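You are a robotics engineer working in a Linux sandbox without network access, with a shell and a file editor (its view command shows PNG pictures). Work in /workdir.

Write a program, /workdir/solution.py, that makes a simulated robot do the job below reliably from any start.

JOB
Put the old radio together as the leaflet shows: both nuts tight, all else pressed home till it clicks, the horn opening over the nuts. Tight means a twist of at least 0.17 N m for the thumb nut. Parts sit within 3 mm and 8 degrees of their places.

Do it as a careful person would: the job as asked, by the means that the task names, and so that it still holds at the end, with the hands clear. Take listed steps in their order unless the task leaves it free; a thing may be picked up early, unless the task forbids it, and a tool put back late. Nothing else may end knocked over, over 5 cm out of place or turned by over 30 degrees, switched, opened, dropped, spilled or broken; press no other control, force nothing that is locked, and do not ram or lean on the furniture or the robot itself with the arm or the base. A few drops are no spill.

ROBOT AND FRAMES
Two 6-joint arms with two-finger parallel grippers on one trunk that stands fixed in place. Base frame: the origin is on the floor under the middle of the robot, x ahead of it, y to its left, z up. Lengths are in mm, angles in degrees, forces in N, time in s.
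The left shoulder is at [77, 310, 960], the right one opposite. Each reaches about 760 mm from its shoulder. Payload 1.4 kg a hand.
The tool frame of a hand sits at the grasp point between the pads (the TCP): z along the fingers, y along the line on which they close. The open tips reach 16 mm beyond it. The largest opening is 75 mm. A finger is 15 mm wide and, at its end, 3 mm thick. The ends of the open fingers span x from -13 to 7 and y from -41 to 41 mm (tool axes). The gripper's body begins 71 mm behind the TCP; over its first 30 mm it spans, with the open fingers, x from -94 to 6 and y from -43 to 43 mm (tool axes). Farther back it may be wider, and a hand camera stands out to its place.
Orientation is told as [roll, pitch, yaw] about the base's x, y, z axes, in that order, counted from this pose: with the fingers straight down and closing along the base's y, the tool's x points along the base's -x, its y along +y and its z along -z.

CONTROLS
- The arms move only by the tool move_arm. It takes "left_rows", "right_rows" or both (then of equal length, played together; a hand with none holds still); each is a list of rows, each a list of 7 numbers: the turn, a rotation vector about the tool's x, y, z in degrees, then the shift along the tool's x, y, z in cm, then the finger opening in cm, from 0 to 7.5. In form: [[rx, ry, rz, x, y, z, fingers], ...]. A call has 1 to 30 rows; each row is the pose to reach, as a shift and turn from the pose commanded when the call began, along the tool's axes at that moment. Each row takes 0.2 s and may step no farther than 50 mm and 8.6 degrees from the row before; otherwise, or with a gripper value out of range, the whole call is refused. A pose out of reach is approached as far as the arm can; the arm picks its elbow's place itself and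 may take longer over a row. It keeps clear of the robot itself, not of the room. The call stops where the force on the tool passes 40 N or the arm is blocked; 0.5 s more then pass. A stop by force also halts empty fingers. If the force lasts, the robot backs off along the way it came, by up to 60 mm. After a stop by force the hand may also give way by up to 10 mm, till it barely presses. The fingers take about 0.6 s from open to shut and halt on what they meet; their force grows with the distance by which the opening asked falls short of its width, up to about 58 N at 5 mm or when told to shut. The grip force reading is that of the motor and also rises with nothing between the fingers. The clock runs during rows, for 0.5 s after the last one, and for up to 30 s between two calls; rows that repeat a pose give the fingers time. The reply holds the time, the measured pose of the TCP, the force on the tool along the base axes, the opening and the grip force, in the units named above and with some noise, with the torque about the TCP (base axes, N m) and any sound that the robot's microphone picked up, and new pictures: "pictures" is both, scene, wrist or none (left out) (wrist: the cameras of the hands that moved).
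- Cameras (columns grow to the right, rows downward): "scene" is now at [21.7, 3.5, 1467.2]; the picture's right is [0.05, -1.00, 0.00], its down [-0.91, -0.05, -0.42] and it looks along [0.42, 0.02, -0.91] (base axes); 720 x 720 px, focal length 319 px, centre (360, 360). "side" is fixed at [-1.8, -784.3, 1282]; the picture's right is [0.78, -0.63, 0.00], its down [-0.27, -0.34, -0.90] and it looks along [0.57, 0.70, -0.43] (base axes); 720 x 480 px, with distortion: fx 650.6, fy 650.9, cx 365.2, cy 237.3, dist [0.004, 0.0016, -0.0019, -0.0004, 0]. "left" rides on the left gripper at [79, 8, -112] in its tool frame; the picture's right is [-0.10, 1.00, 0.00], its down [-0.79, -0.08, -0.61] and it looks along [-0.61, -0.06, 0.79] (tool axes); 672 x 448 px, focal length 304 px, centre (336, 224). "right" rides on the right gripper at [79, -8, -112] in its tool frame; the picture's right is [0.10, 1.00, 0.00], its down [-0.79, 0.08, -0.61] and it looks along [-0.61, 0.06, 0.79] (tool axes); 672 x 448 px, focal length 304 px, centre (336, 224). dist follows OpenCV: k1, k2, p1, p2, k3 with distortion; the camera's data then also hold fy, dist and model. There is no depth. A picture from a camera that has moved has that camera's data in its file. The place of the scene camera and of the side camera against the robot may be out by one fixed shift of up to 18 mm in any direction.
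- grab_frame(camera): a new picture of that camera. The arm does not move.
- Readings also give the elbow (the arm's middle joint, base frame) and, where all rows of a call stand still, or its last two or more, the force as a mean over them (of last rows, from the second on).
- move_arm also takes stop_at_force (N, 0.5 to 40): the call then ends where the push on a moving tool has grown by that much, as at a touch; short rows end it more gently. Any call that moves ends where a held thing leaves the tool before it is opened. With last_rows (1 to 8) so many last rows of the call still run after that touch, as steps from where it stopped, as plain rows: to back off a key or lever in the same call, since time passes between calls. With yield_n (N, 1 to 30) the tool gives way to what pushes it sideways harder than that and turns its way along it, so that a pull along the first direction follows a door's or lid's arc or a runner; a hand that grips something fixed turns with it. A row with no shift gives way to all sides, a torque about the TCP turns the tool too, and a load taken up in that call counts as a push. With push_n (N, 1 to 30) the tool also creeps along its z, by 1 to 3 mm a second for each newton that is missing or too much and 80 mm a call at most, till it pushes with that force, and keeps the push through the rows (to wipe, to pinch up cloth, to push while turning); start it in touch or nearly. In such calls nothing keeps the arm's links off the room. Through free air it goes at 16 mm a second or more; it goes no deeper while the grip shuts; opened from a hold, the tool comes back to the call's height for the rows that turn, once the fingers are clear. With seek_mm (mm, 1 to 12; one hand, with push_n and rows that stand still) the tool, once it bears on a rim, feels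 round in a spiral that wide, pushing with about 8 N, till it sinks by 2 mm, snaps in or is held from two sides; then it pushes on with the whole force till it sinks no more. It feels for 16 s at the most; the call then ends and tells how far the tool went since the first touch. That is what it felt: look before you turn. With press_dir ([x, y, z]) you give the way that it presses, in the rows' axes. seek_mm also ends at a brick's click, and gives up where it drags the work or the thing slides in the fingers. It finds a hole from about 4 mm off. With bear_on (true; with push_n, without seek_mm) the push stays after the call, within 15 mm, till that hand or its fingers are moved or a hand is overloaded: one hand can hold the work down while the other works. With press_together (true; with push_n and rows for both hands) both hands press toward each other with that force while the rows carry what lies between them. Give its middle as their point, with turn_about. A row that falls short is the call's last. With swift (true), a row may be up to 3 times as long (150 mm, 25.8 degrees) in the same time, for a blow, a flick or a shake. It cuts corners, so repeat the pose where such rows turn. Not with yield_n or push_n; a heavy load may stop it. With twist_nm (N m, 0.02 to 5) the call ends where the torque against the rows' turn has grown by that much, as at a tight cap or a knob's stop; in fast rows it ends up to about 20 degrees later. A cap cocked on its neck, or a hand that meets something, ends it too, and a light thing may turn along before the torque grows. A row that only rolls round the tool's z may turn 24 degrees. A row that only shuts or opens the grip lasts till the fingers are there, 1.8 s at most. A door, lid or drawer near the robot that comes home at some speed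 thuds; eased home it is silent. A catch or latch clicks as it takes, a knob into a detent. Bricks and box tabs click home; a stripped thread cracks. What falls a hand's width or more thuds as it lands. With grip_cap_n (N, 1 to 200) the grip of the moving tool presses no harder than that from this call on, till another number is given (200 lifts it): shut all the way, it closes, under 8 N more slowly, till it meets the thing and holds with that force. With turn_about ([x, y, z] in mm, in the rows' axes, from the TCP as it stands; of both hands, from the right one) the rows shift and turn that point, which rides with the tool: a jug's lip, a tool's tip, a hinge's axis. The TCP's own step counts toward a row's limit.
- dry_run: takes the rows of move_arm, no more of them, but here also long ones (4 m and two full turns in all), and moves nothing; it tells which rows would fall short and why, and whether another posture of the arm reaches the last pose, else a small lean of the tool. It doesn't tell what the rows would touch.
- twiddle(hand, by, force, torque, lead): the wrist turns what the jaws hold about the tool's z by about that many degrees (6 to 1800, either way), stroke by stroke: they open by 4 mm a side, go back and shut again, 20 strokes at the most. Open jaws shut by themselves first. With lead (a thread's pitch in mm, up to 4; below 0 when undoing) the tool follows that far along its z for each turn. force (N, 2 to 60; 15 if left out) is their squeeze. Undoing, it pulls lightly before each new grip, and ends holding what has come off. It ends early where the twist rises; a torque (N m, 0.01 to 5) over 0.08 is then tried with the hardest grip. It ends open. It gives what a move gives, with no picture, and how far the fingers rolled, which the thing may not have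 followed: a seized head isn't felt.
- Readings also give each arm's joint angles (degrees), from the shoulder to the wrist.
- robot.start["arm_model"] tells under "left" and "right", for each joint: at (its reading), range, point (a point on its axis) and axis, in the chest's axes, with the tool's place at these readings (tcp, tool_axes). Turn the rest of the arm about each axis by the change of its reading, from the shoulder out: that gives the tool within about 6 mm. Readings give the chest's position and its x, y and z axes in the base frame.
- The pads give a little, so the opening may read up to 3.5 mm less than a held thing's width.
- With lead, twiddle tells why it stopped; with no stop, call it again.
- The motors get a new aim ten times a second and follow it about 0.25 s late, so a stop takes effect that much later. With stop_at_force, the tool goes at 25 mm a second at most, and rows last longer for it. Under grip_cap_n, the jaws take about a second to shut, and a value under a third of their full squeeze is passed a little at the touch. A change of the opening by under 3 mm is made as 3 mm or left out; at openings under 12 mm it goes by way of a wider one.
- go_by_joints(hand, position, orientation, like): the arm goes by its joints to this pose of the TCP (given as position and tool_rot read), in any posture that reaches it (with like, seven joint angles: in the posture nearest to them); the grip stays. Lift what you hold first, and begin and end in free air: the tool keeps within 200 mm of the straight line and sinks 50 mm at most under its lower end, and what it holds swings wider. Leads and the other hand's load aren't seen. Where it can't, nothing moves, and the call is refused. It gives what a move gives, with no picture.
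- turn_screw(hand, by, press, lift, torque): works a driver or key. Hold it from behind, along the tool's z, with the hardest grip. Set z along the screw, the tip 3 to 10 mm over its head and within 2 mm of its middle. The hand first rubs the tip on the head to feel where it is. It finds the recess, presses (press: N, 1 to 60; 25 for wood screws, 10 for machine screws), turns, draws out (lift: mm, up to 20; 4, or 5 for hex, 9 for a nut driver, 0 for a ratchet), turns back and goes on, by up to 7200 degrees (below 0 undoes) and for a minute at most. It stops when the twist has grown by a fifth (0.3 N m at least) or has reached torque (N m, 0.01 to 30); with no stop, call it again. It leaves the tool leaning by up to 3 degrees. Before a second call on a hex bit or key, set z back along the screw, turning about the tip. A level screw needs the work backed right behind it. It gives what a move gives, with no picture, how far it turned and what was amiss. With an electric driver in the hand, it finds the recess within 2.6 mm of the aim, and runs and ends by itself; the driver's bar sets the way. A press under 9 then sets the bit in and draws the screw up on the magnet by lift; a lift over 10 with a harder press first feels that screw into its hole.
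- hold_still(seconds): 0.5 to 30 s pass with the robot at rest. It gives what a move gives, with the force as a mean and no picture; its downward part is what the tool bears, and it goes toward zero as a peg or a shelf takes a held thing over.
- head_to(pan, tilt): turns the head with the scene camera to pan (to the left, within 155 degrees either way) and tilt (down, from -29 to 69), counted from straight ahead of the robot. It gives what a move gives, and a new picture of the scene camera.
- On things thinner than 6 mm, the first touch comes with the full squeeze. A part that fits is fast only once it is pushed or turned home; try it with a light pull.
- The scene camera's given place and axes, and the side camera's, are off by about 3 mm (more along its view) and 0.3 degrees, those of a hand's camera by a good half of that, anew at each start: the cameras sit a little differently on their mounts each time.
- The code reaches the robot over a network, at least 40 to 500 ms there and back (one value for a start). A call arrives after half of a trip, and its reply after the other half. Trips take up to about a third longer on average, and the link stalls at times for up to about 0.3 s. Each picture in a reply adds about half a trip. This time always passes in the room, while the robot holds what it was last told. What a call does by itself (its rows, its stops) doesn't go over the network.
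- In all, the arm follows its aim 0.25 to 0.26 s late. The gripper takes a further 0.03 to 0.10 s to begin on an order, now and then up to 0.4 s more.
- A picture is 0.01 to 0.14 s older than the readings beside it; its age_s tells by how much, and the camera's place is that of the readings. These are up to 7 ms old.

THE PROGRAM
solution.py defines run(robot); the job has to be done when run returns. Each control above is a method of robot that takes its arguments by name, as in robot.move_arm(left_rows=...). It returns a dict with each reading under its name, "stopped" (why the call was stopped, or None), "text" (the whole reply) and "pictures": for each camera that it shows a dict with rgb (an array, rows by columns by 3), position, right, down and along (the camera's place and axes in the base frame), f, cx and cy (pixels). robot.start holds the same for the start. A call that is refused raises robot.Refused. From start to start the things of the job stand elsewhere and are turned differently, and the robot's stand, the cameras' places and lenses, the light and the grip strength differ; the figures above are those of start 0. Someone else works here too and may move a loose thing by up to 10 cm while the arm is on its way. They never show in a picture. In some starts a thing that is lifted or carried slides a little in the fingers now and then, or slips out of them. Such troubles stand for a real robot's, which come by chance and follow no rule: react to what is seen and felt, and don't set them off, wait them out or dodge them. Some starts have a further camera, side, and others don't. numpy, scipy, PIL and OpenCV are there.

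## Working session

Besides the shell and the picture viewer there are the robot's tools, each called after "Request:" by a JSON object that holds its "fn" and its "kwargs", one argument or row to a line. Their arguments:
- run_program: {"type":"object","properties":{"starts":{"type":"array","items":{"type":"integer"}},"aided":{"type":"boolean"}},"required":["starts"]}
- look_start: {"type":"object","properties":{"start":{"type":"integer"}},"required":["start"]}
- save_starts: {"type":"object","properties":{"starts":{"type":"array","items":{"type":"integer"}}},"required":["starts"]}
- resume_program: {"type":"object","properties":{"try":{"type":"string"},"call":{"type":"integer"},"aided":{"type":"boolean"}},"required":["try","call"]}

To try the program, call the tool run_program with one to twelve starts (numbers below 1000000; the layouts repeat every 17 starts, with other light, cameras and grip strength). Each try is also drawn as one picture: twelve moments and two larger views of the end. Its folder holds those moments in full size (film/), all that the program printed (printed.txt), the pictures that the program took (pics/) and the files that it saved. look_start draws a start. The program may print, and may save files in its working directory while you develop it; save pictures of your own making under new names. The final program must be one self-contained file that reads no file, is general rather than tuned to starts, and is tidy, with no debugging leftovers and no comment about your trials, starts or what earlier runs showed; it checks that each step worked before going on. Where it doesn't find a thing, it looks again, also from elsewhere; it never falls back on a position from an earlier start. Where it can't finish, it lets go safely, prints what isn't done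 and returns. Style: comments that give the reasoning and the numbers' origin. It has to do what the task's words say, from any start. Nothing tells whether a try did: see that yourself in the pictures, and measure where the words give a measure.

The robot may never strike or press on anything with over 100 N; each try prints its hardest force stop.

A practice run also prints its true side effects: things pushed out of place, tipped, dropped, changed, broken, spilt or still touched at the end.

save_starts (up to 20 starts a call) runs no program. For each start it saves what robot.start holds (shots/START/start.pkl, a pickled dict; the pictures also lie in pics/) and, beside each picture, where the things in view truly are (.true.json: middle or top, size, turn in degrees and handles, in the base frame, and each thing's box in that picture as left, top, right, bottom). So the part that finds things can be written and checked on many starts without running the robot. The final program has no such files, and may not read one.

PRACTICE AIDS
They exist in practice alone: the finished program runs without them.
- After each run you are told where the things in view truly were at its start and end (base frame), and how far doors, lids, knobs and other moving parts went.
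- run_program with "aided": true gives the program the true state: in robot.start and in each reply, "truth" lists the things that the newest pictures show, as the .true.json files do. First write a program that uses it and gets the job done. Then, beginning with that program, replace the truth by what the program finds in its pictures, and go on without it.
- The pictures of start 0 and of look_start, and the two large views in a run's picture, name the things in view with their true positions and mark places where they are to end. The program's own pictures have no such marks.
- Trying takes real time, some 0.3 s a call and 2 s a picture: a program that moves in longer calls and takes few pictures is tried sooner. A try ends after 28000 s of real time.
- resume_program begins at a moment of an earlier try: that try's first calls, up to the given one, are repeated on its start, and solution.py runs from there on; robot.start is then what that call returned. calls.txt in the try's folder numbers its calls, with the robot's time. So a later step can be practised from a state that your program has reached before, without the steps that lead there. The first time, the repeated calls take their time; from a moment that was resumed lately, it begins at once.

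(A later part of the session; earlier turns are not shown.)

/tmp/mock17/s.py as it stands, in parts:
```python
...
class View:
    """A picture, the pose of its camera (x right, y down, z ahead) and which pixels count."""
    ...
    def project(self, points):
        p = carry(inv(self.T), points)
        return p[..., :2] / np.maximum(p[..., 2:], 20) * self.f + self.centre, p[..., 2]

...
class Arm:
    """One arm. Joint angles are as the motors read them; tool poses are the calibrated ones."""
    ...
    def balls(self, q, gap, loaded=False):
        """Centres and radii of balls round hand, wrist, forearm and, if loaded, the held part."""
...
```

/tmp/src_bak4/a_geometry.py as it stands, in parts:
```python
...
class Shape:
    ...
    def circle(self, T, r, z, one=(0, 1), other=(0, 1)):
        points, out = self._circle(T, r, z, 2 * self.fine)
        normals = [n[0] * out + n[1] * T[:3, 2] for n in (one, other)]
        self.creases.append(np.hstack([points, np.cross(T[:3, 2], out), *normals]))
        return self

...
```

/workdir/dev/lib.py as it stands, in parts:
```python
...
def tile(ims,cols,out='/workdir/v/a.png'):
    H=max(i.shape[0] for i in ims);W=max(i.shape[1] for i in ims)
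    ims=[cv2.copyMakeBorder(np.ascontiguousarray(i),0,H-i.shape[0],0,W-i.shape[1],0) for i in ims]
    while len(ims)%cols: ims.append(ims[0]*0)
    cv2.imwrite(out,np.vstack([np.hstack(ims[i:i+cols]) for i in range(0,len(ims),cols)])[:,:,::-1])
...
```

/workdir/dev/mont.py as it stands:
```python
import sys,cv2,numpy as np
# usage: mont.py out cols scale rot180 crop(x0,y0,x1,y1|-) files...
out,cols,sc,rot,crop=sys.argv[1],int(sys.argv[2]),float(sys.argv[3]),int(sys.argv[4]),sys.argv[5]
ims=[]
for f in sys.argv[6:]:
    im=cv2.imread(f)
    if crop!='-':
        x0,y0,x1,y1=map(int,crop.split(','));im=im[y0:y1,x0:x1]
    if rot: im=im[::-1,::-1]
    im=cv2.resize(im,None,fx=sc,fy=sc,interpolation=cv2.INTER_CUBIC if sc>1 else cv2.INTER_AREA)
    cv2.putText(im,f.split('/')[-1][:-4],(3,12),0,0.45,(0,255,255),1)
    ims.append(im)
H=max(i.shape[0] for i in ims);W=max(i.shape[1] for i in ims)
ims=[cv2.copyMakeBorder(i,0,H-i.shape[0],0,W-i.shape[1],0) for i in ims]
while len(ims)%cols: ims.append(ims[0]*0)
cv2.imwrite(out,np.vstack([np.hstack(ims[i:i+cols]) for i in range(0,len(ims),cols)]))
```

View /workdir/v/a.png

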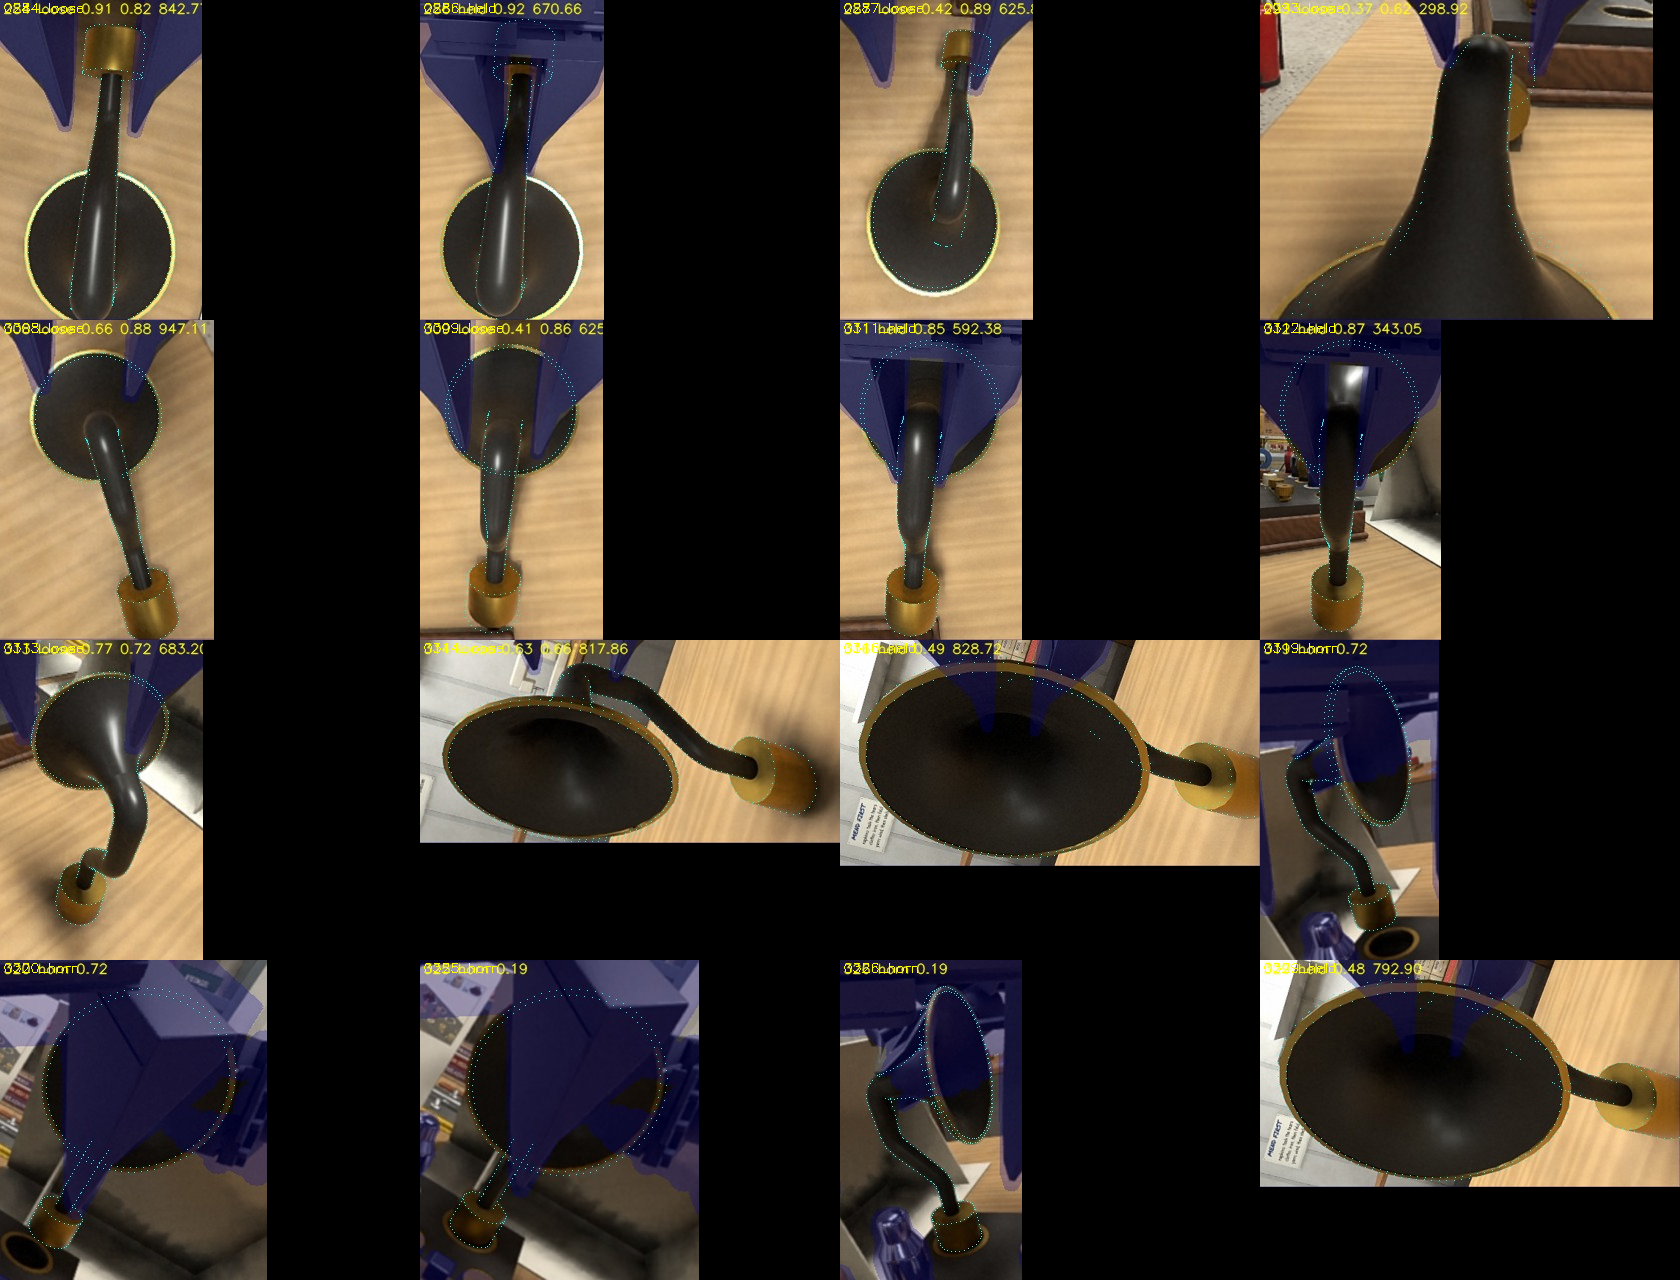

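```bash
cd /workdir && ls shots | head -30 | tr '\n' ' '; cat > dev/t25.py <<'E'
exec(open('/workdir/dev/lib.py').read())
ims=[]
for s in sys.argv[1:]:
    S=pickle.load(open('/workdir/shots/%s/start.pkl'%s,'rb'))
    class R: start=S
    for cam in ('side','scene'):
        if cam not in S['pictures']: continue
        p=S['pictures'][cam];v=View(p);k=2
        im=cv2.resize(p['rgb'],None,fx=k,fy=k,interpolation=cv2.INTER_CUBIC)
        im=np.clip((im/255.)**.7*255,0,255).astype(np.uint8)
        for n in('left','right'):
            a=Arm(R,n);c,r=a.balls(a.q,75)
            for px,d,rr in zip(*v.project(c),r):
                if rr>12: cv2.circle(im,tuple(((px+.5)*k).astype(int).tolist()),int(rr*v.f/d*k),(0,255,255),1)
        ims.append(im[:960] if cam=='side' else im[:960])
tile(ims[:2],1)
E
python dev/t25.py 0
```

```text
0 1 10 11 12 13 14 15 16 2 3 4 5 6 7 8 9 
```

View /workdir/v/a.png

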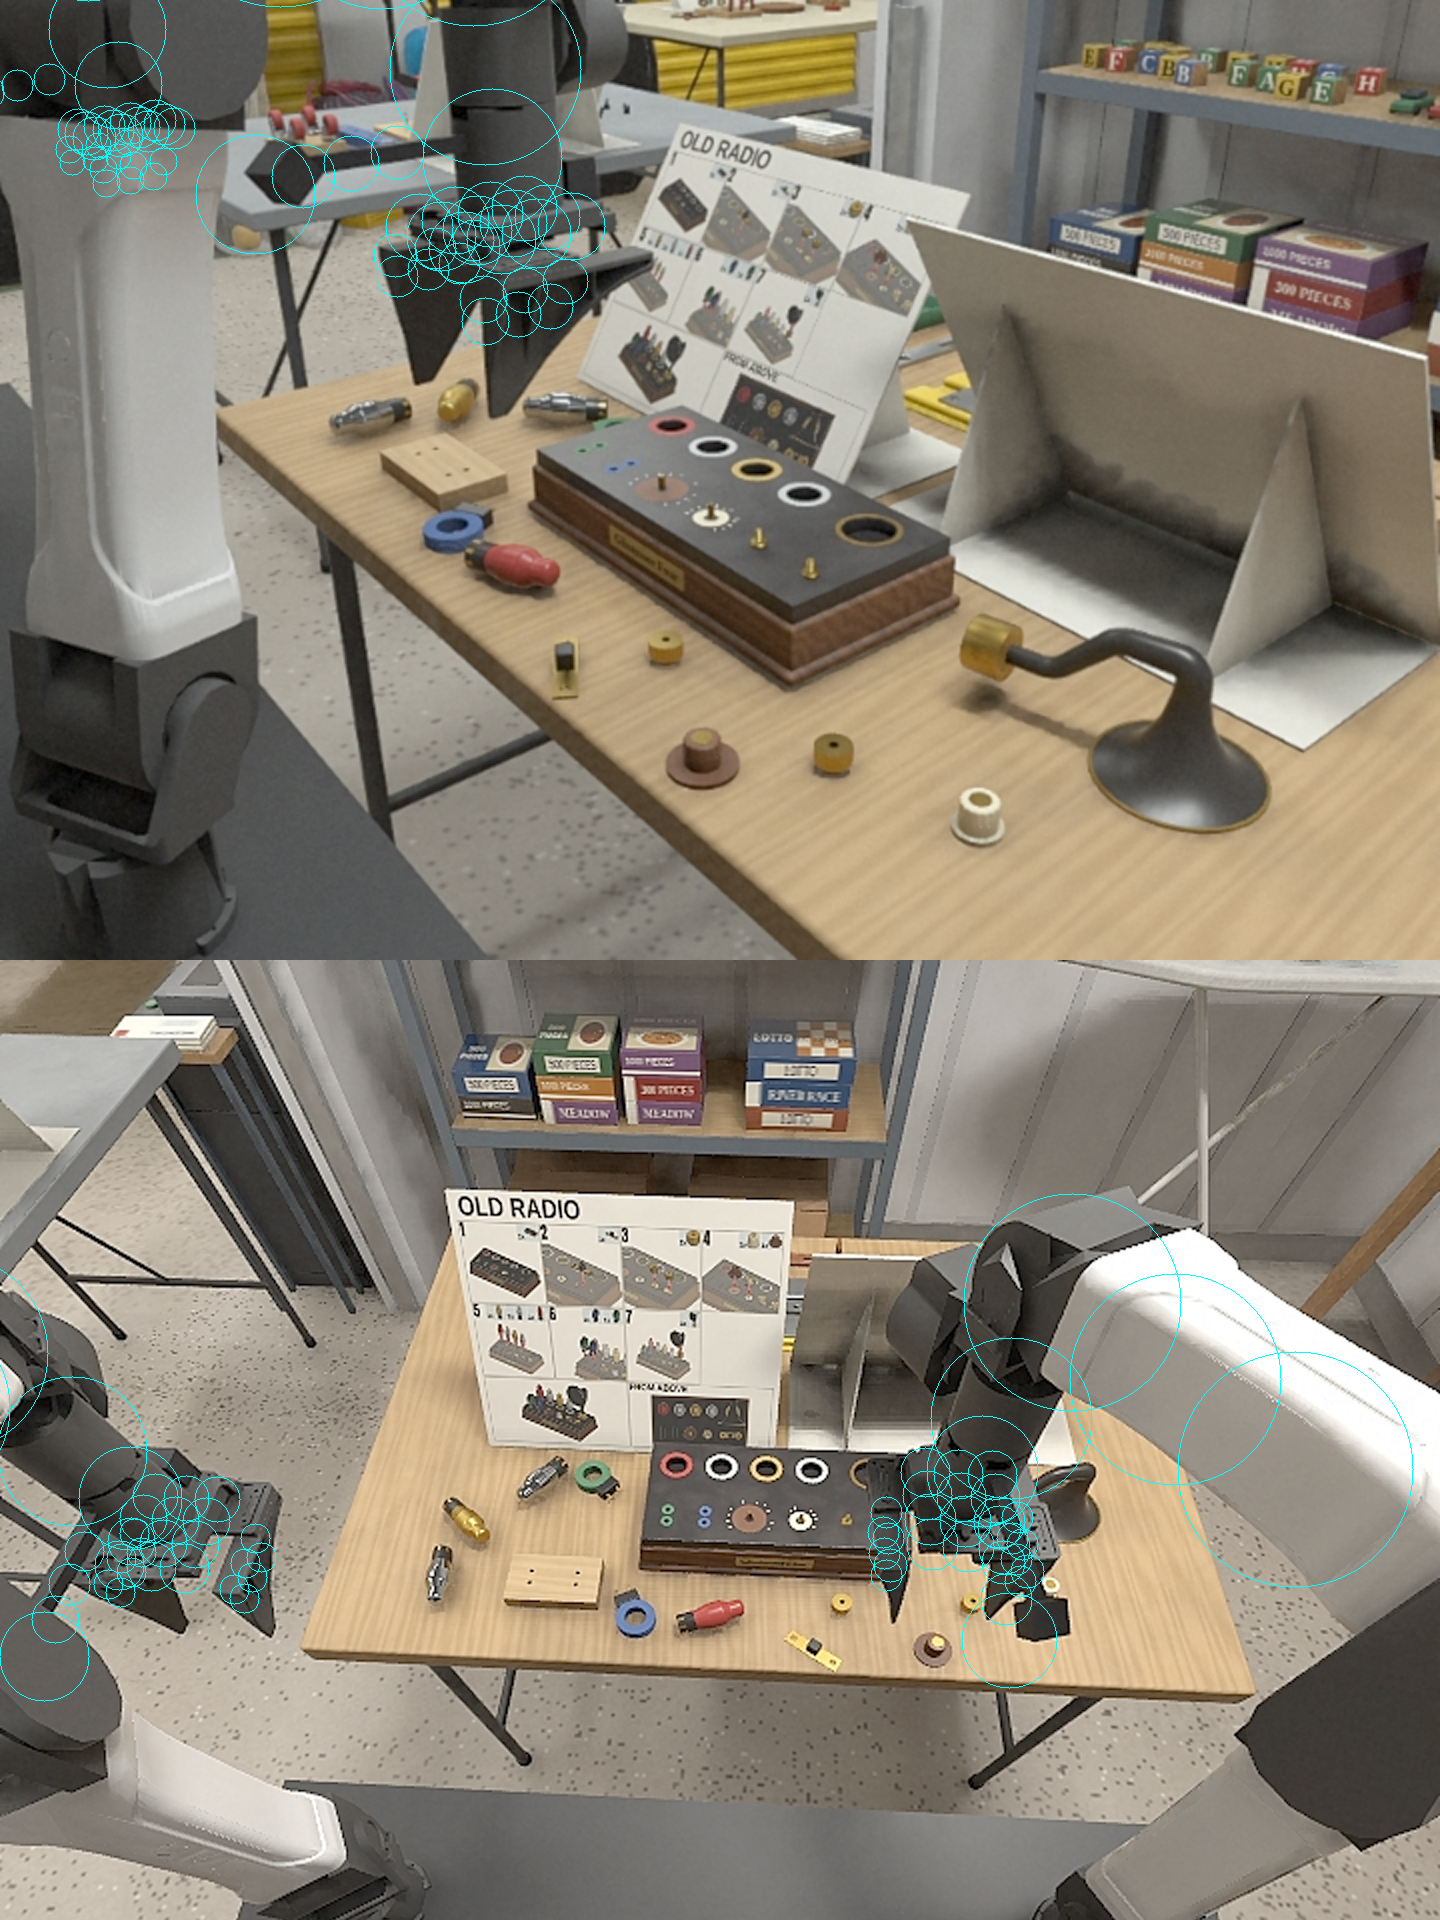

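```bash
cd /workdir && awk '$1>2749 && $1<2851' runs/016_start5/log.txt | cut -c1-230; awk '$1>2815 && $1<2853' runs/016_start0/log.txt | cut -c1-200
```

```text
2749.2    socket #219 0.24 [532.8 -98.3 814.1] z [0.03, -0.02, 1.0]
2749.2 STATE done8 call 1034
2749.2 RESULT 8 True
2749.2 STEP 9 green coil
2756.4 survey #220 cabinet [533.2 -93.  810. ] [ 0.  -0.  -0.6] []
2759.6    look 1039
2759.9    loose #221 0.00 0.00 1.45 [416.9 196.4 746. ] z [-0.0, 0.0, 1.0]
2760.0    loose #222 0.00 0.00 1.84 [415.2 197.1 745.9] z [-0.0, -0.0, 1.0]
2760.1    loose #223 0.00 0.00 2.80 [414.8 195.9 744.8] z [0.04, 0.07, 1.0]
2760.3    loose #224 0.80 0.89 357.49 [507.5 341.2 751.3] z [-1.0, -0.09, -0.02]
2767.7 survey #225 cabinet [533.2 -93.  810. ] [ 0.  -0.  -0.6] []
2767.7   SETBACK no hand can take it as it lies
2773.3 survey #226 cabinet [533.2 -93.  810. ] [ 0.  -0.  -0.6] []
2777.6    look 1044
2777.8    loose #227 0.83 0.91 307.76 [413.9 193.7 745.5] z [-0.0, 0.0, 1.0]
2778.0    loose #228 0.82 0.91 355.30 [509.1 343.1 753.5] z [-1.0, -0.08, -0.02]
2778.1 PLAN green coil L grip 187 at [12.  -0.  53.2] z [-0.94, 0.0, -0.34] cost 6.2 take 3.7 put 2.6 final
2781.2    look 1046
2781.4    loose #229 0.88 0.93 399.04 [512.8 344.8 750.3] z [-1.0, -0.1, -0.01]
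2781.4   take green coil [-2.6  0.5  4.1] [-0.4  0.5 -0.8]
2782.6   at grip green coil [ 0.7 -0.8  0.6] [ 0.1  0.1 -0. ]
2783.8   gripped left gap 49.8 green coil 51
2786.0    look 1050
2786.1    held #230 0.84 311.78 [514.6 344.5 785.7] z [-1.0, -0.09, -0.02]
2791.8    look 1052
2791.9    held #231 0.89 327.49 [491.5  47.5 822.9] z [-0.0, -0.0, 1.0]
2792.0    socket #232 0.84 [528.8 -95.2 809.8] z [-0.01, 0.0, 1.0]
2792.0   line up left gap 49.8 [ 2.2 -3.  10.4] [ 0.1 -0.1  0.2] [-2.1  4.  -0.4] [-0.3  0.  -0.1]
2795.4    look 1054
2795.6    held #233 0.84 320.60 [489.7  45.9 813.1] z [-0.01, -0.0, 1.0]
2795.7    socket #234 0.62 [529.6 -92.7 814.5] z [-0.0, -0.02, 1.0]
2795.8    socket #235 0.61 [ 529.3 -100.5  813.1] z [0.0, -0.03, 1.0]
2796.1    socket #236 0.61 [ 529.3 -100.5  813.1] z [0.0, -0.03, 1.0]
2796.1   line up left gap 49.8 [-2.6  0.5 -7.2] [-0.5  1.   0. ] [0.9 2.4 7.4] [-0.1 -1.2 -0.5]
2800.2    look 1056
2800.4    held #237 0.86 318.41 [489.1  48.3 820.4] z [-0.0, -0.01, 1.0]
2800.4    socket #238 0.87 [529.1 -95.2 809.9] z [-0.01, -0.0, 1.0]
2800.4   line up left gap 49.8 [ 3.  -0.2  7.6] [ 0.3 -0.6 -0.3] [-2.1  3.8 -0.2] [-0.3 -0.1 -0.1]
2804.1    look 1058
2804.3    held #239 0.83 317.87 [488.6  45.9 812.5] z [-0.01, -0.01, 1.0]
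2804.4    socket #240 0.63 [529.6 -92.9 814.6] z [-0.0, -0.02, 1.0]
2804.6    socket #241 0.53 [ 528.6 -102.5  809.1] z [0.01, -0.01, 1.0]
2804.9    socket #242 0.56 [ 529.3 -103.6  812.6] z [0.0, -0.04, 1.0]
2804.9   line up left gap 49.8 [-2.3  1.5 -7.8] [-0.3  0.7  0.4] [0.6 2.5 7.4] [-0.1 -1.2 -0.4]
2807.6   lined up: tilt 69 eye [ -2.7  88.8 182.3] gap 49.8
2807.6 STATE lined9 call 1059
2810.2     dip [0. 0.] -> [ 1.   0.3 -8.3] turn [-0.2 -0.1  0.4] F [-4.5, 0.1, 2.1] T [-0.04, 0.01, -0.03] lag [-0.1  0.3 -0.8  1.5  0.3  0.9] 
2811.9     light [0. 0.] -> [  2.4   1.1 -12.3] turn [ 0.4 -0.   0.4] F [-1.8, -0.3, 5.5] T [0.03, 0.04, 0.03] lag [-0.   0.3 -0.1  1.3  2.1  0.6] 
2813.0    look 1062
2813.0    socket #243 0.62 [530.7 -91.8 813. ] z [0.01, -0.02, 1.0]
2813.2    socket #244 0.57 [530.3 -98.4 811.4] z [0.0, -0.03, 1.0]
2813.4    socket #245 0.57 [530.3 -98.4 811.4] z [0.0, -0.03, 1.0]
2813.4   seen [  1.6   0.  -11.1]
2816.8     push (6,) -> [ 0.6  0.9 -2.4] turn [0.6 0.4 0.5] F [-5.8, 0.0, 7.5] T [0.03, -0.01, 0.02] lag [-0.   0.4 -0.   1.8  4.4  0.8] 
2819.1     push (11,) -> [ 0.2  1.2 -3.5] turn [0.9 0.5 0.6] F [0.1, -1.7, 8.6] T [-0.24, 0.0, 0.01] lag [ 0.   0.9 -0.1  3.2  8.4  0.9] 
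2821.1     push (16,) -> [ 0.2  1.9 -5.2] turn [1.5 0.8 0.5] F [-3.1, -0.7, 16.7] T [0.04, -0.05, 0.05] lag [ 0.   0.9  0.8  2.7 12.2  0.2] 
2823.2     push (21,) -> [-0.6  2.9 -7. ] turn [1.8 1.1 0.9] F [0.1, -0.5, 21.5] T [-0.1, 0.08, 0.05] lag [-0.   1.4  0.3  4.7 16.1  0.7] 
2825.2     push (26,) -> [-2.2  3.9 -9.9] turn [2.5 1.6 1. ] F [-0.4, -0.7, 26.7] T [-0.17, 0.02, -0.02] lag [-0.   1.8  0.3  5.3 19.7  0.6] 
2827.4   call 1068 STOPPED stopped in row 4 (left hand): the arm was blocked; the commanded pose is now the measured one
2831.1     push (0,) -> [-2.3  0.3 -1.7] turn [ 0.3  0.8 -0.2] F [-2.4, -1.1, 3.2] T [-0.16, 0.01, -0.03] lag [ 0.  -0.2  0.3 -1.4 -0.1 -0.5] 
2831.1   SETBACK it did not click
2831.1 RESULT 9 False
2831.1 STEP 10 blue coil
2837.6    look 1073
2837.7    held #246 0.83 315.91 [510.6 345.7 785.2] z [-1.0, -0.09, -0.01]
2839.5   laid left gap 49.8 [ 0.7  2.2 -1.4] [ 0.  -0.2 -0.2] [-0.1  0.5 -0.  -0.2  0.3 -0.4]
2846.4 survey #247 cabinet [533.2 -93.  810. ] [ 0.  -0.  -0.6] []
2850.2    look 1080
2850.5    loose #248 0.76 0.73 310.90 [414.   33.6 753.5] z [-0.92, -0.38, -0.02]
2850.6 PLAN blue coil L grip 174 at [-9.4  0.  58.7] z [0.87, -0.0, -0.5] cost 7.8 take 5.5 put 2.3 final
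2815.9    look 1073
2816.0    socket #246 0.81 [591.9 -42.6 814.3] z [0.0, -0.0, 1.0]
2816.0    seated #247 0.56 [634.2 -87.5 801.7] z [-0.01, -0.01, 1.0]
2816.0 FITTED silver valve rel [ 0.9  0.1 -1. ] [ 0.2 -0.9  0. ] truth [([625.0, -86.0, 836.0], 176.0, 2)]
2816.0 STATE done8 call 1073
2816.0 RESULT 8 True
2816.0 STEP 9 green coil
2823.5 survey #248 cabinet [591.2 -40.9 812.8] [ 0.  -0.  -0.1] []
2827.1    look 1078
2827.2    loose #249 0.75 0.72 306.79 [624.2 180.2 754.8] z [0.64, 0.77, -0.02]
2827.3    loose #250 0.72 0.72 296.22 [624.1 180.2 755.6] z [0.64, 0.77, -0.02]
2827.5    loose #251 0.20 0.49 67.41 [616.4 190.  761.2] z [0.85, 0.45, 0.25]
2827.6    loose #252 0.74 0.74 322.94 [624.3 180.  752.1] z [0.64, 0.76, -0.03]
2834.5 survey #253 cabinet [591.2 -40.9 812.8] [ 0.  -0.  -0.1] []
2834.5   SETBACK no hand can take it as it lies
2839.6 survey #254 cabinet [591.2 -40.9 812.8] [ 0.  -0.  -0.1] []
2843.2    look 1083
2843.4    loose #255 0.73 0.85 326.24 [624.9 181.  756.4] z [0.64, 0.77, -0.03]
2843.6    loose #256 0.74 0.86 323.94 [624.7 181.2 755.6] z [0.65, 0.76, -0.03]
2843.7    loose #257 0.21 0.61 80.29 [621.7 183.5 761.2] z [0.42, 0.87, 0.25]
2843.8    loose #258 0.70 0.89 344.60 [625.7 180.8 751.5] z [0.64, 0.77, -0.01]
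2851.9 survey #259 cabinet [591.2 -40.9 812.8] [ 0.  -0.  -0.1] []
2851.9   SETBACK no hand can take it as it lies
2851.9 RESULT 9 False
2851.9 STEP 10 blue coil
```

```bash
cd /workdir && awk '$1>160 && $1<420' runs/016_start8/log.txt | cut -c1-200; python - <<'E'
import pickle,glob
for x in sorted(glob.glob('/workdir/runs/016_start8/looks/*.pkl')):
    if 35<int(x[-8:-4])<100:
        d=pickle.load(open(x,'rb'))
        print(x[-8:],[(t['centre'],t['yaw'],t['tilt']) for t in d['truth'] if 'link' in t['name']], d['things'][0][0][:3,3] if d['things'][0][0] is not None else None)
E
grep -A22 "^=== 45 " runs/016_start8/replies.txt | cut -c1-200
```

```text
 163.7    look 37
 164.0    loose #17 0.57 0.67 89.78 [ 404.3 -112.9  765.9] z [-0.33, 0.94, 0.1]
 164.1    loose #18 0.57 0.67 93.76 [ 404.3 -112.9  765.8] z [-0.33, 0.94, 0.1]
 164.2    loose #19 0.43 0.77 32.43 [384.9 -49.6 753.8] z [0.0, 0.01, 1.0]
 164.3    loose #20 0.63 0.71 103.08 [ 405.7 -119.   755.4] z [-0.34, 0.94, 0.02]
 164.6    loose #21 0.94 0.90 318.26 [371.1  82.6 766.4] z [-0.36, 0.93, 0.09]
 164.7    loose #22 0.94 0.55 129.59 [368.6  15.9 753.9] z [0.0, 0.01, 1.0]
 164.9 PLAN link R grip 23 at [-0.   1.2 21.6] z [0.0, -0.34, -0.94] cost 2.3 take 1.2 put 1.0 final
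 176.5    look 40
 176.7    loose #23 0.79 0.89 208.82 [369.7  19.3 752.3] z [0.0, 0.0, 1.0]
 176.7   take link [-2.5 -1.4  2.6] [-0.  -0.1 -0.4]
 178.6   at grip link [ 0.6 -0.8  0.7] [0.1 0.  0. ]
 179.8   gripped right gap 14.9 link 15.80
 183.0    look 44
 183.1    held #24 0.84 174.38 [370.3  18.9 786.8] z [0.0, -0.01, 1.0]
 189.4   call 45 STOPPED stopped in row 28 (right hand): the held thing left the tool; the commanded pose is now the measured one
 189.4   SETBACK the arm was stopped on its way
 198.0 survey #25 cabinet [534.2  11.4 818. ] [ 0.  -0.  -0.1] []
 203.6    look 50
 203.8    loose #26 0.42 0.91 454.79 [ 477.3 -405.9  798.6] z [0.58, 0.81, -0.0]
 204.0    loose #27 0.44 0.87 458.09 [ 470.4 -403.   799.7] z [0.61, 0.79, 0.0]
 204.2    loose #28 0.16 0.16 128.47 [ 549.6 -292.2  754.1] z [-0.01, 0.01, 1.0]
 204.4    loose #29 0.16 0.77 162.81 [ 669.9 -394.5  773.5] z [-0.83, 0.56, 0.07]
 204.6    loose #30 0.24 0.81 338.93 [ 486.5 -429.1  773.8] z [0.66, 0.74, 0.07]
 204.7    loose #31 0.55 0.90 450.14 [ 504.1 -407.1  829.6] z [0.38, 0.91, -0.2]
 205.0    loose #32 0.38 0.49 14.23 [ 540.7 -258.8  763. ] z [-0.52, 0.85, -0.13]
 205.1    loose #33 0.32 0.48 20.65 [ 529.5 -255.2  754.2] z [-0.01, 0.01, 1.0]
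 205.2    loose #34 0.15 0.62 40.04 [ 537.4 -235.8  762.9] z [0.63, -0.77, -0.13]
 205.3    loose #35 0.57 0.21 11.74 [ 553.7 -271.2  771.5] z [-0.0, 0.0, -1.0]
 205.4    loose #36 0.18 0.64 24.72 [ 536.2 -236.8  760.1] z [0.67, -0.74, -0.04]
 212.1 survey #37 cabinet [534.2  11.4 818. ] [ 0.  -0.  -0.1] ['link']
 216.2    look 54
 219.7    look 56
 226.7    look 59
 230.5    look 61
 230.7    loose #38 0.35 0.83 678.19 [ 493.6 -425.9  795.7] z [0.46, 0.89, 0.03]
 230.9    loose #39 0.36 0.83 712.64 [ 495.  -426.1  796. ] z [0.45, 0.89, 0.03]
 231.0    loose #40 0.26 0.52 192.55 [ 508.8 -325.1  754.2] z [-0.01, -0.0, 1.0]
 231.5    loose #41 0.18 0.64 356.11 [ 496.6 -431.5  772.6] z [0.29, 0.95, 0.08]
 231.9    loose #42 0.24 0.79 467.52 [ 501.5 -434.3  771.9] z [0.15, 0.98, 0.08]
 232.1    loose #43 0.62 0.86 938.46 [ 496.8 -430.5  766.9] z [0.37, 0.9, 0.24]
 232.5    loose #44 0.89 0.81 32.84 [ 443.9 -333.7  753.9] z [-0.0, -0.0, 1.0]
 232.8    loose #45 0.84 0.00 5.85 [ 508.4 -400.9  754.2] z [0.0, -0.0, 1.0]
 232.8 PLAN link R grip 8 at [-1.2  0.  21.6] z [0.34, -0.0, -0.94] cost 2.5 take 1.3 put 1.2 final
 237.0    look 63
 237.2    loose #46 0.36 0.73 83.51 [ 512.3 -394.1  757.9] z [-0.0, -0.0, 1.0]
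 237.2   take link [-8.4 -1.2 -0.8] [-0.8 -0.2 -2.4]
 239.0   at grip link [ -5.5 -11.2  19.9] [ 1.9 -2.8 -2. ]
 240.2   call 65 STOPPED stopped in row 4 (right hand): the force on the tool passed its limit at 46 N (the readings are from after the stop); the commanded pose is now the measured one
 240.2   at grip link [-4.  -7.7 28.5] [ 1.2 -2.7 -2. ]
 240.2   SETBACK the fingers met something
 241.8   call 66 STOPPED stopped in row 4 (right hand): the held thing left the tool; the commanded pose is now the measured one
 249.7 survey #47 cabinet [534.2  11.4 818. ] [ 0.  -0.  -0.1] []
 257.9    look 70
 258.3    loose #48 0.43 0.90 450.22 [ 491.7 -413.2  798.9] z [0.52, 0.85, -0.0]
 258.5    loose #49 0.52 0.86 466.88 [ 477.8 -406.5  799.9] z [0.6, 0.8, 0.01]
 258.7    loose #50 0.23 0.19 137.87 [ 550.2 -297.8  753.8] z [-0.0, -0.0, 1.0]
 258.9    loose #51 0.17 0.63 252.14 [ 666.3 -417.9  774.5] z [-0.83, 0.56, 0.06]
 259.1    loose #52 0.15 0.70 190.16 [ 573.7 -444.6  773.1] z [0.05, 1.0, 0.07]
 259.2    loose #53 0.60 0.85 456.40 [ 500.2 -406.7  833.1] z [0.43, 0.88, -0.18]
 259.4    loose #54 0.24 0.43 13.15 [ 544.  -261.3  763. ] z [-0.58, 0.8, -0.12]
 259.5    loose #55 0.39 0.45 25.27 [ 528.2 -265.1  754. ] z [-0.01, 0.0, 1.0]
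 259.6    loose #56 0.21 0.64 30.51 [ 553.  -233.4  762.9] z [0.42, -0.9, -0.13]
 259.7    loose #57 0.19 0.41 20.63 [ 524.9 -276.1  771.2] z [0.0, 0.0, -1.0]
 259.8    loose #58 0.35 0.77 20.98 [ 553.8 -232.2  763.4] z [0.47, -0.87, -0.14]
 269.2 survey #59 cabinet [534.2  11.4 818. ] [ 0.  -0.  -0.1] []
 275.4    look 74
 275.7    loose #60 0.44 0.79 486.44 [ 488.  -419.6  796.1] z [0.52, 0.85, 0.02]
 275.9    loose #61 0.55 0.78 509.82 [ 490.3 -419.5  795.6] z [0.5, 0.87, 0.04]
 276.1    loose #62 0.26 0.35 115.10 [ 525.8 -316.8  754. ] z [-0.01, -0.0, 1.0]
 276.2    loose #63 0.22 0.65 348.21 [ 489.1 -424.3  772.2] z [0.4, 0.91, 0.08]
 276.5    loose #64 0.17 0.68 442.96 [ 491.3 -426.1  773.1] z [0.3, 0.95, 0.07]
 276.6    loose #65 0.77 0.85 618.91 [ 488.  -423.3  767.9] z [0.49, 0.84, 0.23]
 276.8    loose #66 0.00 0.01 2.51 [ 503.5 -398.9  758.2] z [-0.0, -0.0, 1.0]
 276.9    loose #67 0.00 0.01 5.31 [ 502.1 -399.2  753.9] z [0.0, 0.0, 1.0]
 277.0    loose #68 0.00 0.00 0.12 [ 508.8 -396.6  763.1] z [-0.99, 0.11, -0.13]
 277.1    loose #69 0.60 0.01 6.12 [ 500.8 -395.5  771.5] z [0.0, -0.0, -1.0]
 277.2    loose #70 0.58 0.01 9.61 [ 498.8 -397.2  755.5] z [0.04, -0.04, 1.0]
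 286.4 survey #71 cabinet [534.2  11.4 818. ] [ 0.  -0.  -0.1] []
 293.1    look 78
 293.4    loose #72 0.47 0.91 491.81 [ 495.8 -418.2  796. ] z [0.5, 0.87, 0.03]
 293.6    loose #73 0.48 0.92 478.36 [ 499.4 -418.8  799.1] z [0.47, 0.88, 0.0]
 293.8    loose #74 0.15 0.18 98.04 [ 544.4 -303.1  754.2] z [0.01, 0.0, 1.0]
 293.9    loose #75 0.15 0.62 110.55 [ 666.5 -416.3  774.3] z [-0.82, 0.57, 0.06]
 294.1    loose #76 0.18 0.63 141.69 [ 458.5 -406.4  773.7] z [0.83, 0.56, 0.07]
 294.2    loose #77 0.48 0.90 487.13 [ 518.  -416.2  825.6] z [0.33, 0.93, -0.16]
 294.4    loose #78 0.36 0.18 9.26 [ 608.3 -281.6  753.9] z [-0.0, -0.0, 1.0]
 294.5    loose #79 0.56 0.19 21.16 [ 592.1 -296.2  753.8] z [0.0, -0.0, 1.0]
 294.6    loose #80 0.18 0.47 24.29 [ 620.5 -309.   762.9] z [-0.89, 0.44, -0.13]
 294.8    loose #81 0.29 0.15 16.45 [ 590.7 -289.1  771.5] z [0.0, 0.0, -1.0]
 294.9    loose #82 0.54 0.19 19.49 [ 592.2 -296.   752.5] z [-0.04, 0.0, 1.0]
 302.3 survey #83 cabinet [534.2  11.4 818. ] [ 0.  -0.  -0.1] []
 309.1    look 82
 309.3    loose #84 0.43 0.76 442.83 [ 491.8 -426.8  793.7] z [0.45, 0.89, 0.05]
 309.5    loose #85 0.35 0.75 442.43 [ 492.9 -427.6  798.4] z [0.44, 0.9, 0.01]
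 309.7    loose #86 0.21 0.31 137.62 [ 520.3 -349.3  754. ] z [0.01, 0.01, 1.0]
 309.9    loose #87 0.27 0.77 407.01 [ 489.6 -425.4  772.7] z [0.44, 0.9, 0.08]
 310.1    loose #88 0.25 0.71 393.31 [ 489.6 -424.8  771.3] z [0.39, 0.92, 0.09]
 310.2    loose #89 0.42 0.81 537.49 [ 489.4 -423.1  760.7] z [0.43, 0.86, 0.28]
 310.4    loose #90 0.00 0.00 -42.21 [ 506.7 -411.9  754. ] z [0.0, 0.0, 1.0]
 310.5    loose #91 0.00 0.00 0.35 [ 506.3 -395.4  754. ] z [-0.0, -0.0, 1.0]
 310.7    loose #92 0.00 0.00 0.92 [ 499.1 -392.   763. ] z [0.62, -0.78, -0.13]
 310.8    loose #93 0.00 0.00 -0.00 [ 505.3 -391.5  771.6] z [0.0, -0.0, -1.0]
 310.9    loose #94 0.00 0.00 1.17 [ 499.4 -391.9  762.7] z [0.62, -0.77, -0.11]
 320.3 survey #95 cabinet [534.2  11.4 818. ] [ 0.  -0.  -0.1] ['link']
 326.5    look 86
 330.3    look 88
 340.8    look 91
 351.9    look 94
 356.6    look 96
 363.5    look 99
 368.2    look 101
 368.5    loose #96 0.48 0.85 510.25 [ 500.2 -430.8  790.6] z [0.42, 0.9, 0.07]
 368.6    loose #97 0.38 0.84 464.88 [ 512.6 -435.5  796.4] z [0.34, 0.94, 0.03]
 368.9    loose #98 0.00 0.00 -0.00 [ 526.4 -384.8  754. ] z [0.0, -0.0, 1.0]
 369.0    loose #99 0.11 0.65 214.99 [ 652.  -391.   773.9] z [-0.72, 0.69, 0.07]
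 369.2    loose #100 0.17 0.67 198.30 [ 525.8 -409.5  771.3] z [0.38, 0.92, 0.08]
 369.4    loose #101 0.74 0.84 621.81 [ 491.7 -424.4  774.4] z [0.47, 0.85, 0.22]
 369.5    loose #102 0.21 0.61 13.70 [ 609.  -275.2  753.8] z [0.01, 0.0, 1.0]
 369.6    loose #103 0.29 0.53 27.60 [ 610.4 -275.   753.8] z [0.01, -0.0, 1.0]
 369.7    loose #104 0.27 0.71 38.71 [ 624.1 -287.5  763.1] z [-0.95, -0.29, -0.13]
 369.8    loose #105 0.00 0.00 -0.00 [ 581.4 -279.1  771.6] z [0.0, 0.0, -1.0]
 369.8    loose #106 0.38 0.88 51.15 [ 623.4 -288.4  757.4] z [-0.98, -0.19, -0.08]
 372.4 PLAN horn R grip 688 at [-39.6  -0.3 117.6] z [0.81, -0.47, -0.34] cost 22.4 take 3.9 put 2.0 spare
 382.8    look 103
 383.0    loose #107 0.51 0.81 608.70 [ 492.1 -420.8  789.3] z [0.49, 0.87, 0.09]
 383.0   take horn [-3.5  1.7 -3.2] [-1.9  1.3  3.9]
 385.6   at grip horn [-0.   1.5  1.5] [0.1 0.  0. ]
 387.1   at grip horn [ 0.7 -1.1 -0.9] [ 0.3 -0.1 -0. ]
 388.8   gripped right gap 23.4 horn 19.30
 392.8    look 108
 392.9    held #108 0.22 161.22 [ 492.  -421.   822.2] z [0.48, 0.87, 0.08]
 393.0    held #109 0.77 515.65 [ 470.8 -413.8  815. ] z [0.65, 0.75, 0.14]
 393.0   slid [ 5.6 21.9 -4.2] [12.1 -2.2 -6.7]
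 402.4    look 110
 402.6    held #110 0.29 25.35 [ 473.1 -466.1  783.7] z [0.17, -0.14, 0.98]
 402.7    held #111 0.82 164.73 [ 473.5 -471.1  780.2] z [0.15, -0.13, 0.98]
 402.7   slid [-3.9 -5.1 -3.1] [-1.3  0.3 -5.3]
 409.6   laid right gap 22.8 [ -6.  -10.1  -3.6] [-0.3  0.1  0.6] [-0.1 -0.4  1.2 -2.5  0.2  1.9]
0037.pkl [([373.0, 14.0, 749.0], -174.0, 0)] [372.6353933   15.71097145 753.96413156]
0040.pkl [([373.0, 14.0, 749.0], -174.0, 0)] [368.60255894  15.9499748  753.85822697]
0044.pkl [([373.0, 14.0, 782.0], -174.0, 0)] None
0050.pkl [([513.0, -96.0, 812.0], 90.0, 97)] [ 542.55438333 -260.04336135  763.04628791]
0054.pkl [([513.0, -96.0, 812.0], 90.0, 97)] None
0056.pkl [([513.0, -96.0, 812.0], 90.0, 97)] None
0059.pkl [([513.0, -96.0, 812.0], 90.0, 97)] None
0061.pkl [([513.0, -96.0, 812.0], 90.0, 97)] [ 510.12870227 -397.3222545   753.9641682 ]
0063.pkl [([513.0, -96.0, 812.0], 90.0, 97)] [ 508.4358227  -400.86149625  754.21812224]
0070.pkl [([513.0, -96.0, 812.0], 90.0, 97)] [ 543.7627046  -264.11068765  763.04624134]
0074.pkl [([513.0, -96.0, 812.0], 90.0, 97)] [ 512.29121759 -394.08901967  757.87571108]
0078.pkl [([513.0, -96.0, 812.0], 90.0, 97)] [ 620.73729421 -278.47642067  753.9642267 ]
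0082.pkl [([513.0, -96.0, 812.0], 90.0, 97)] [ 523.88651969 -426.59129831  753.964176  ]
0086.pkl [([513.0, -96.0, 812.0], 90.0, 97)] None
0088.pkl [([513.0, -96.0, 812.0], 90.0, 97)] None
0091.pkl [([513.0, -96.0, 812.0], 90.0, 97)] None
0094.pkl [([513.0, -96.0, 812.0], 90.0, 97)] None
0096.pkl [([513.0, -96.0, 812.0], 90.0, 97)] None
0099.pkl [([513.0, -96.0, 812.0], 90.0, 97)] None
=== 45 move_arm {'right_rows': 28}
t: 130.1
left_position: [210.2, 513.9, 1041.4]
left_tool_rot: [0.2, -9.6, 55.3]
left_ft_force: [-0.3, 0.2, -0.1]
left_wrist_torque: [-0.02, 0.02, -0.02]
left_finger_gap: 74.9
left_grasp_force: 0.1
left_joint angles: [-54.9, 0.0, 0.0, 89.6, 80.7, 90.3, 0.4]
left_elbow: [72.1, 316.1, 1224.0]
right_position: [493.3, -113.4, 849.9]
right_tool_rot: [-2.5, -16.4, -0.9]
right_ft_force: [0.6, 0.1, 0.1]
right_wrist_torque: [0.02, 0.01, -0.03]
right_finger_gap: 0.0
right_grasp_force: 39.2
right_joint angles: [24.3, 44.9, 0.0, 71.1, 50.1, 99.1, 24.5]
right_elbow: [248.1, -215.0, 1147.3]
right joints allow a turn about the tool's z of: [90.0, -150.0]
chest position: [-0.1, 0.1, 959.9]
chest axes: [[1.0, 0.0, 0.0], [0.0, 1.0, 0.0], [0.0, 0.0, 1.0]]
head pan, tilt: [0.0, 55.9]
stopped in row 28 (right hand): the held thing left the tool; the commanded pose is now the measured one
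```

```bash
cd /workdir && O=runs/016_start5/o && P=runs/016_start8/o && python dev/mont.py v/a.png 3 1.3 0 - $O/0232* $O/0234* $O/0219* $P/0045* $P/0046* runs/016_start3/o/0051*; python dev/mont.py v/b.png 1 1 0 - $P/0025* runs/016_start0/o/0248*
```

```text
(no output)
```

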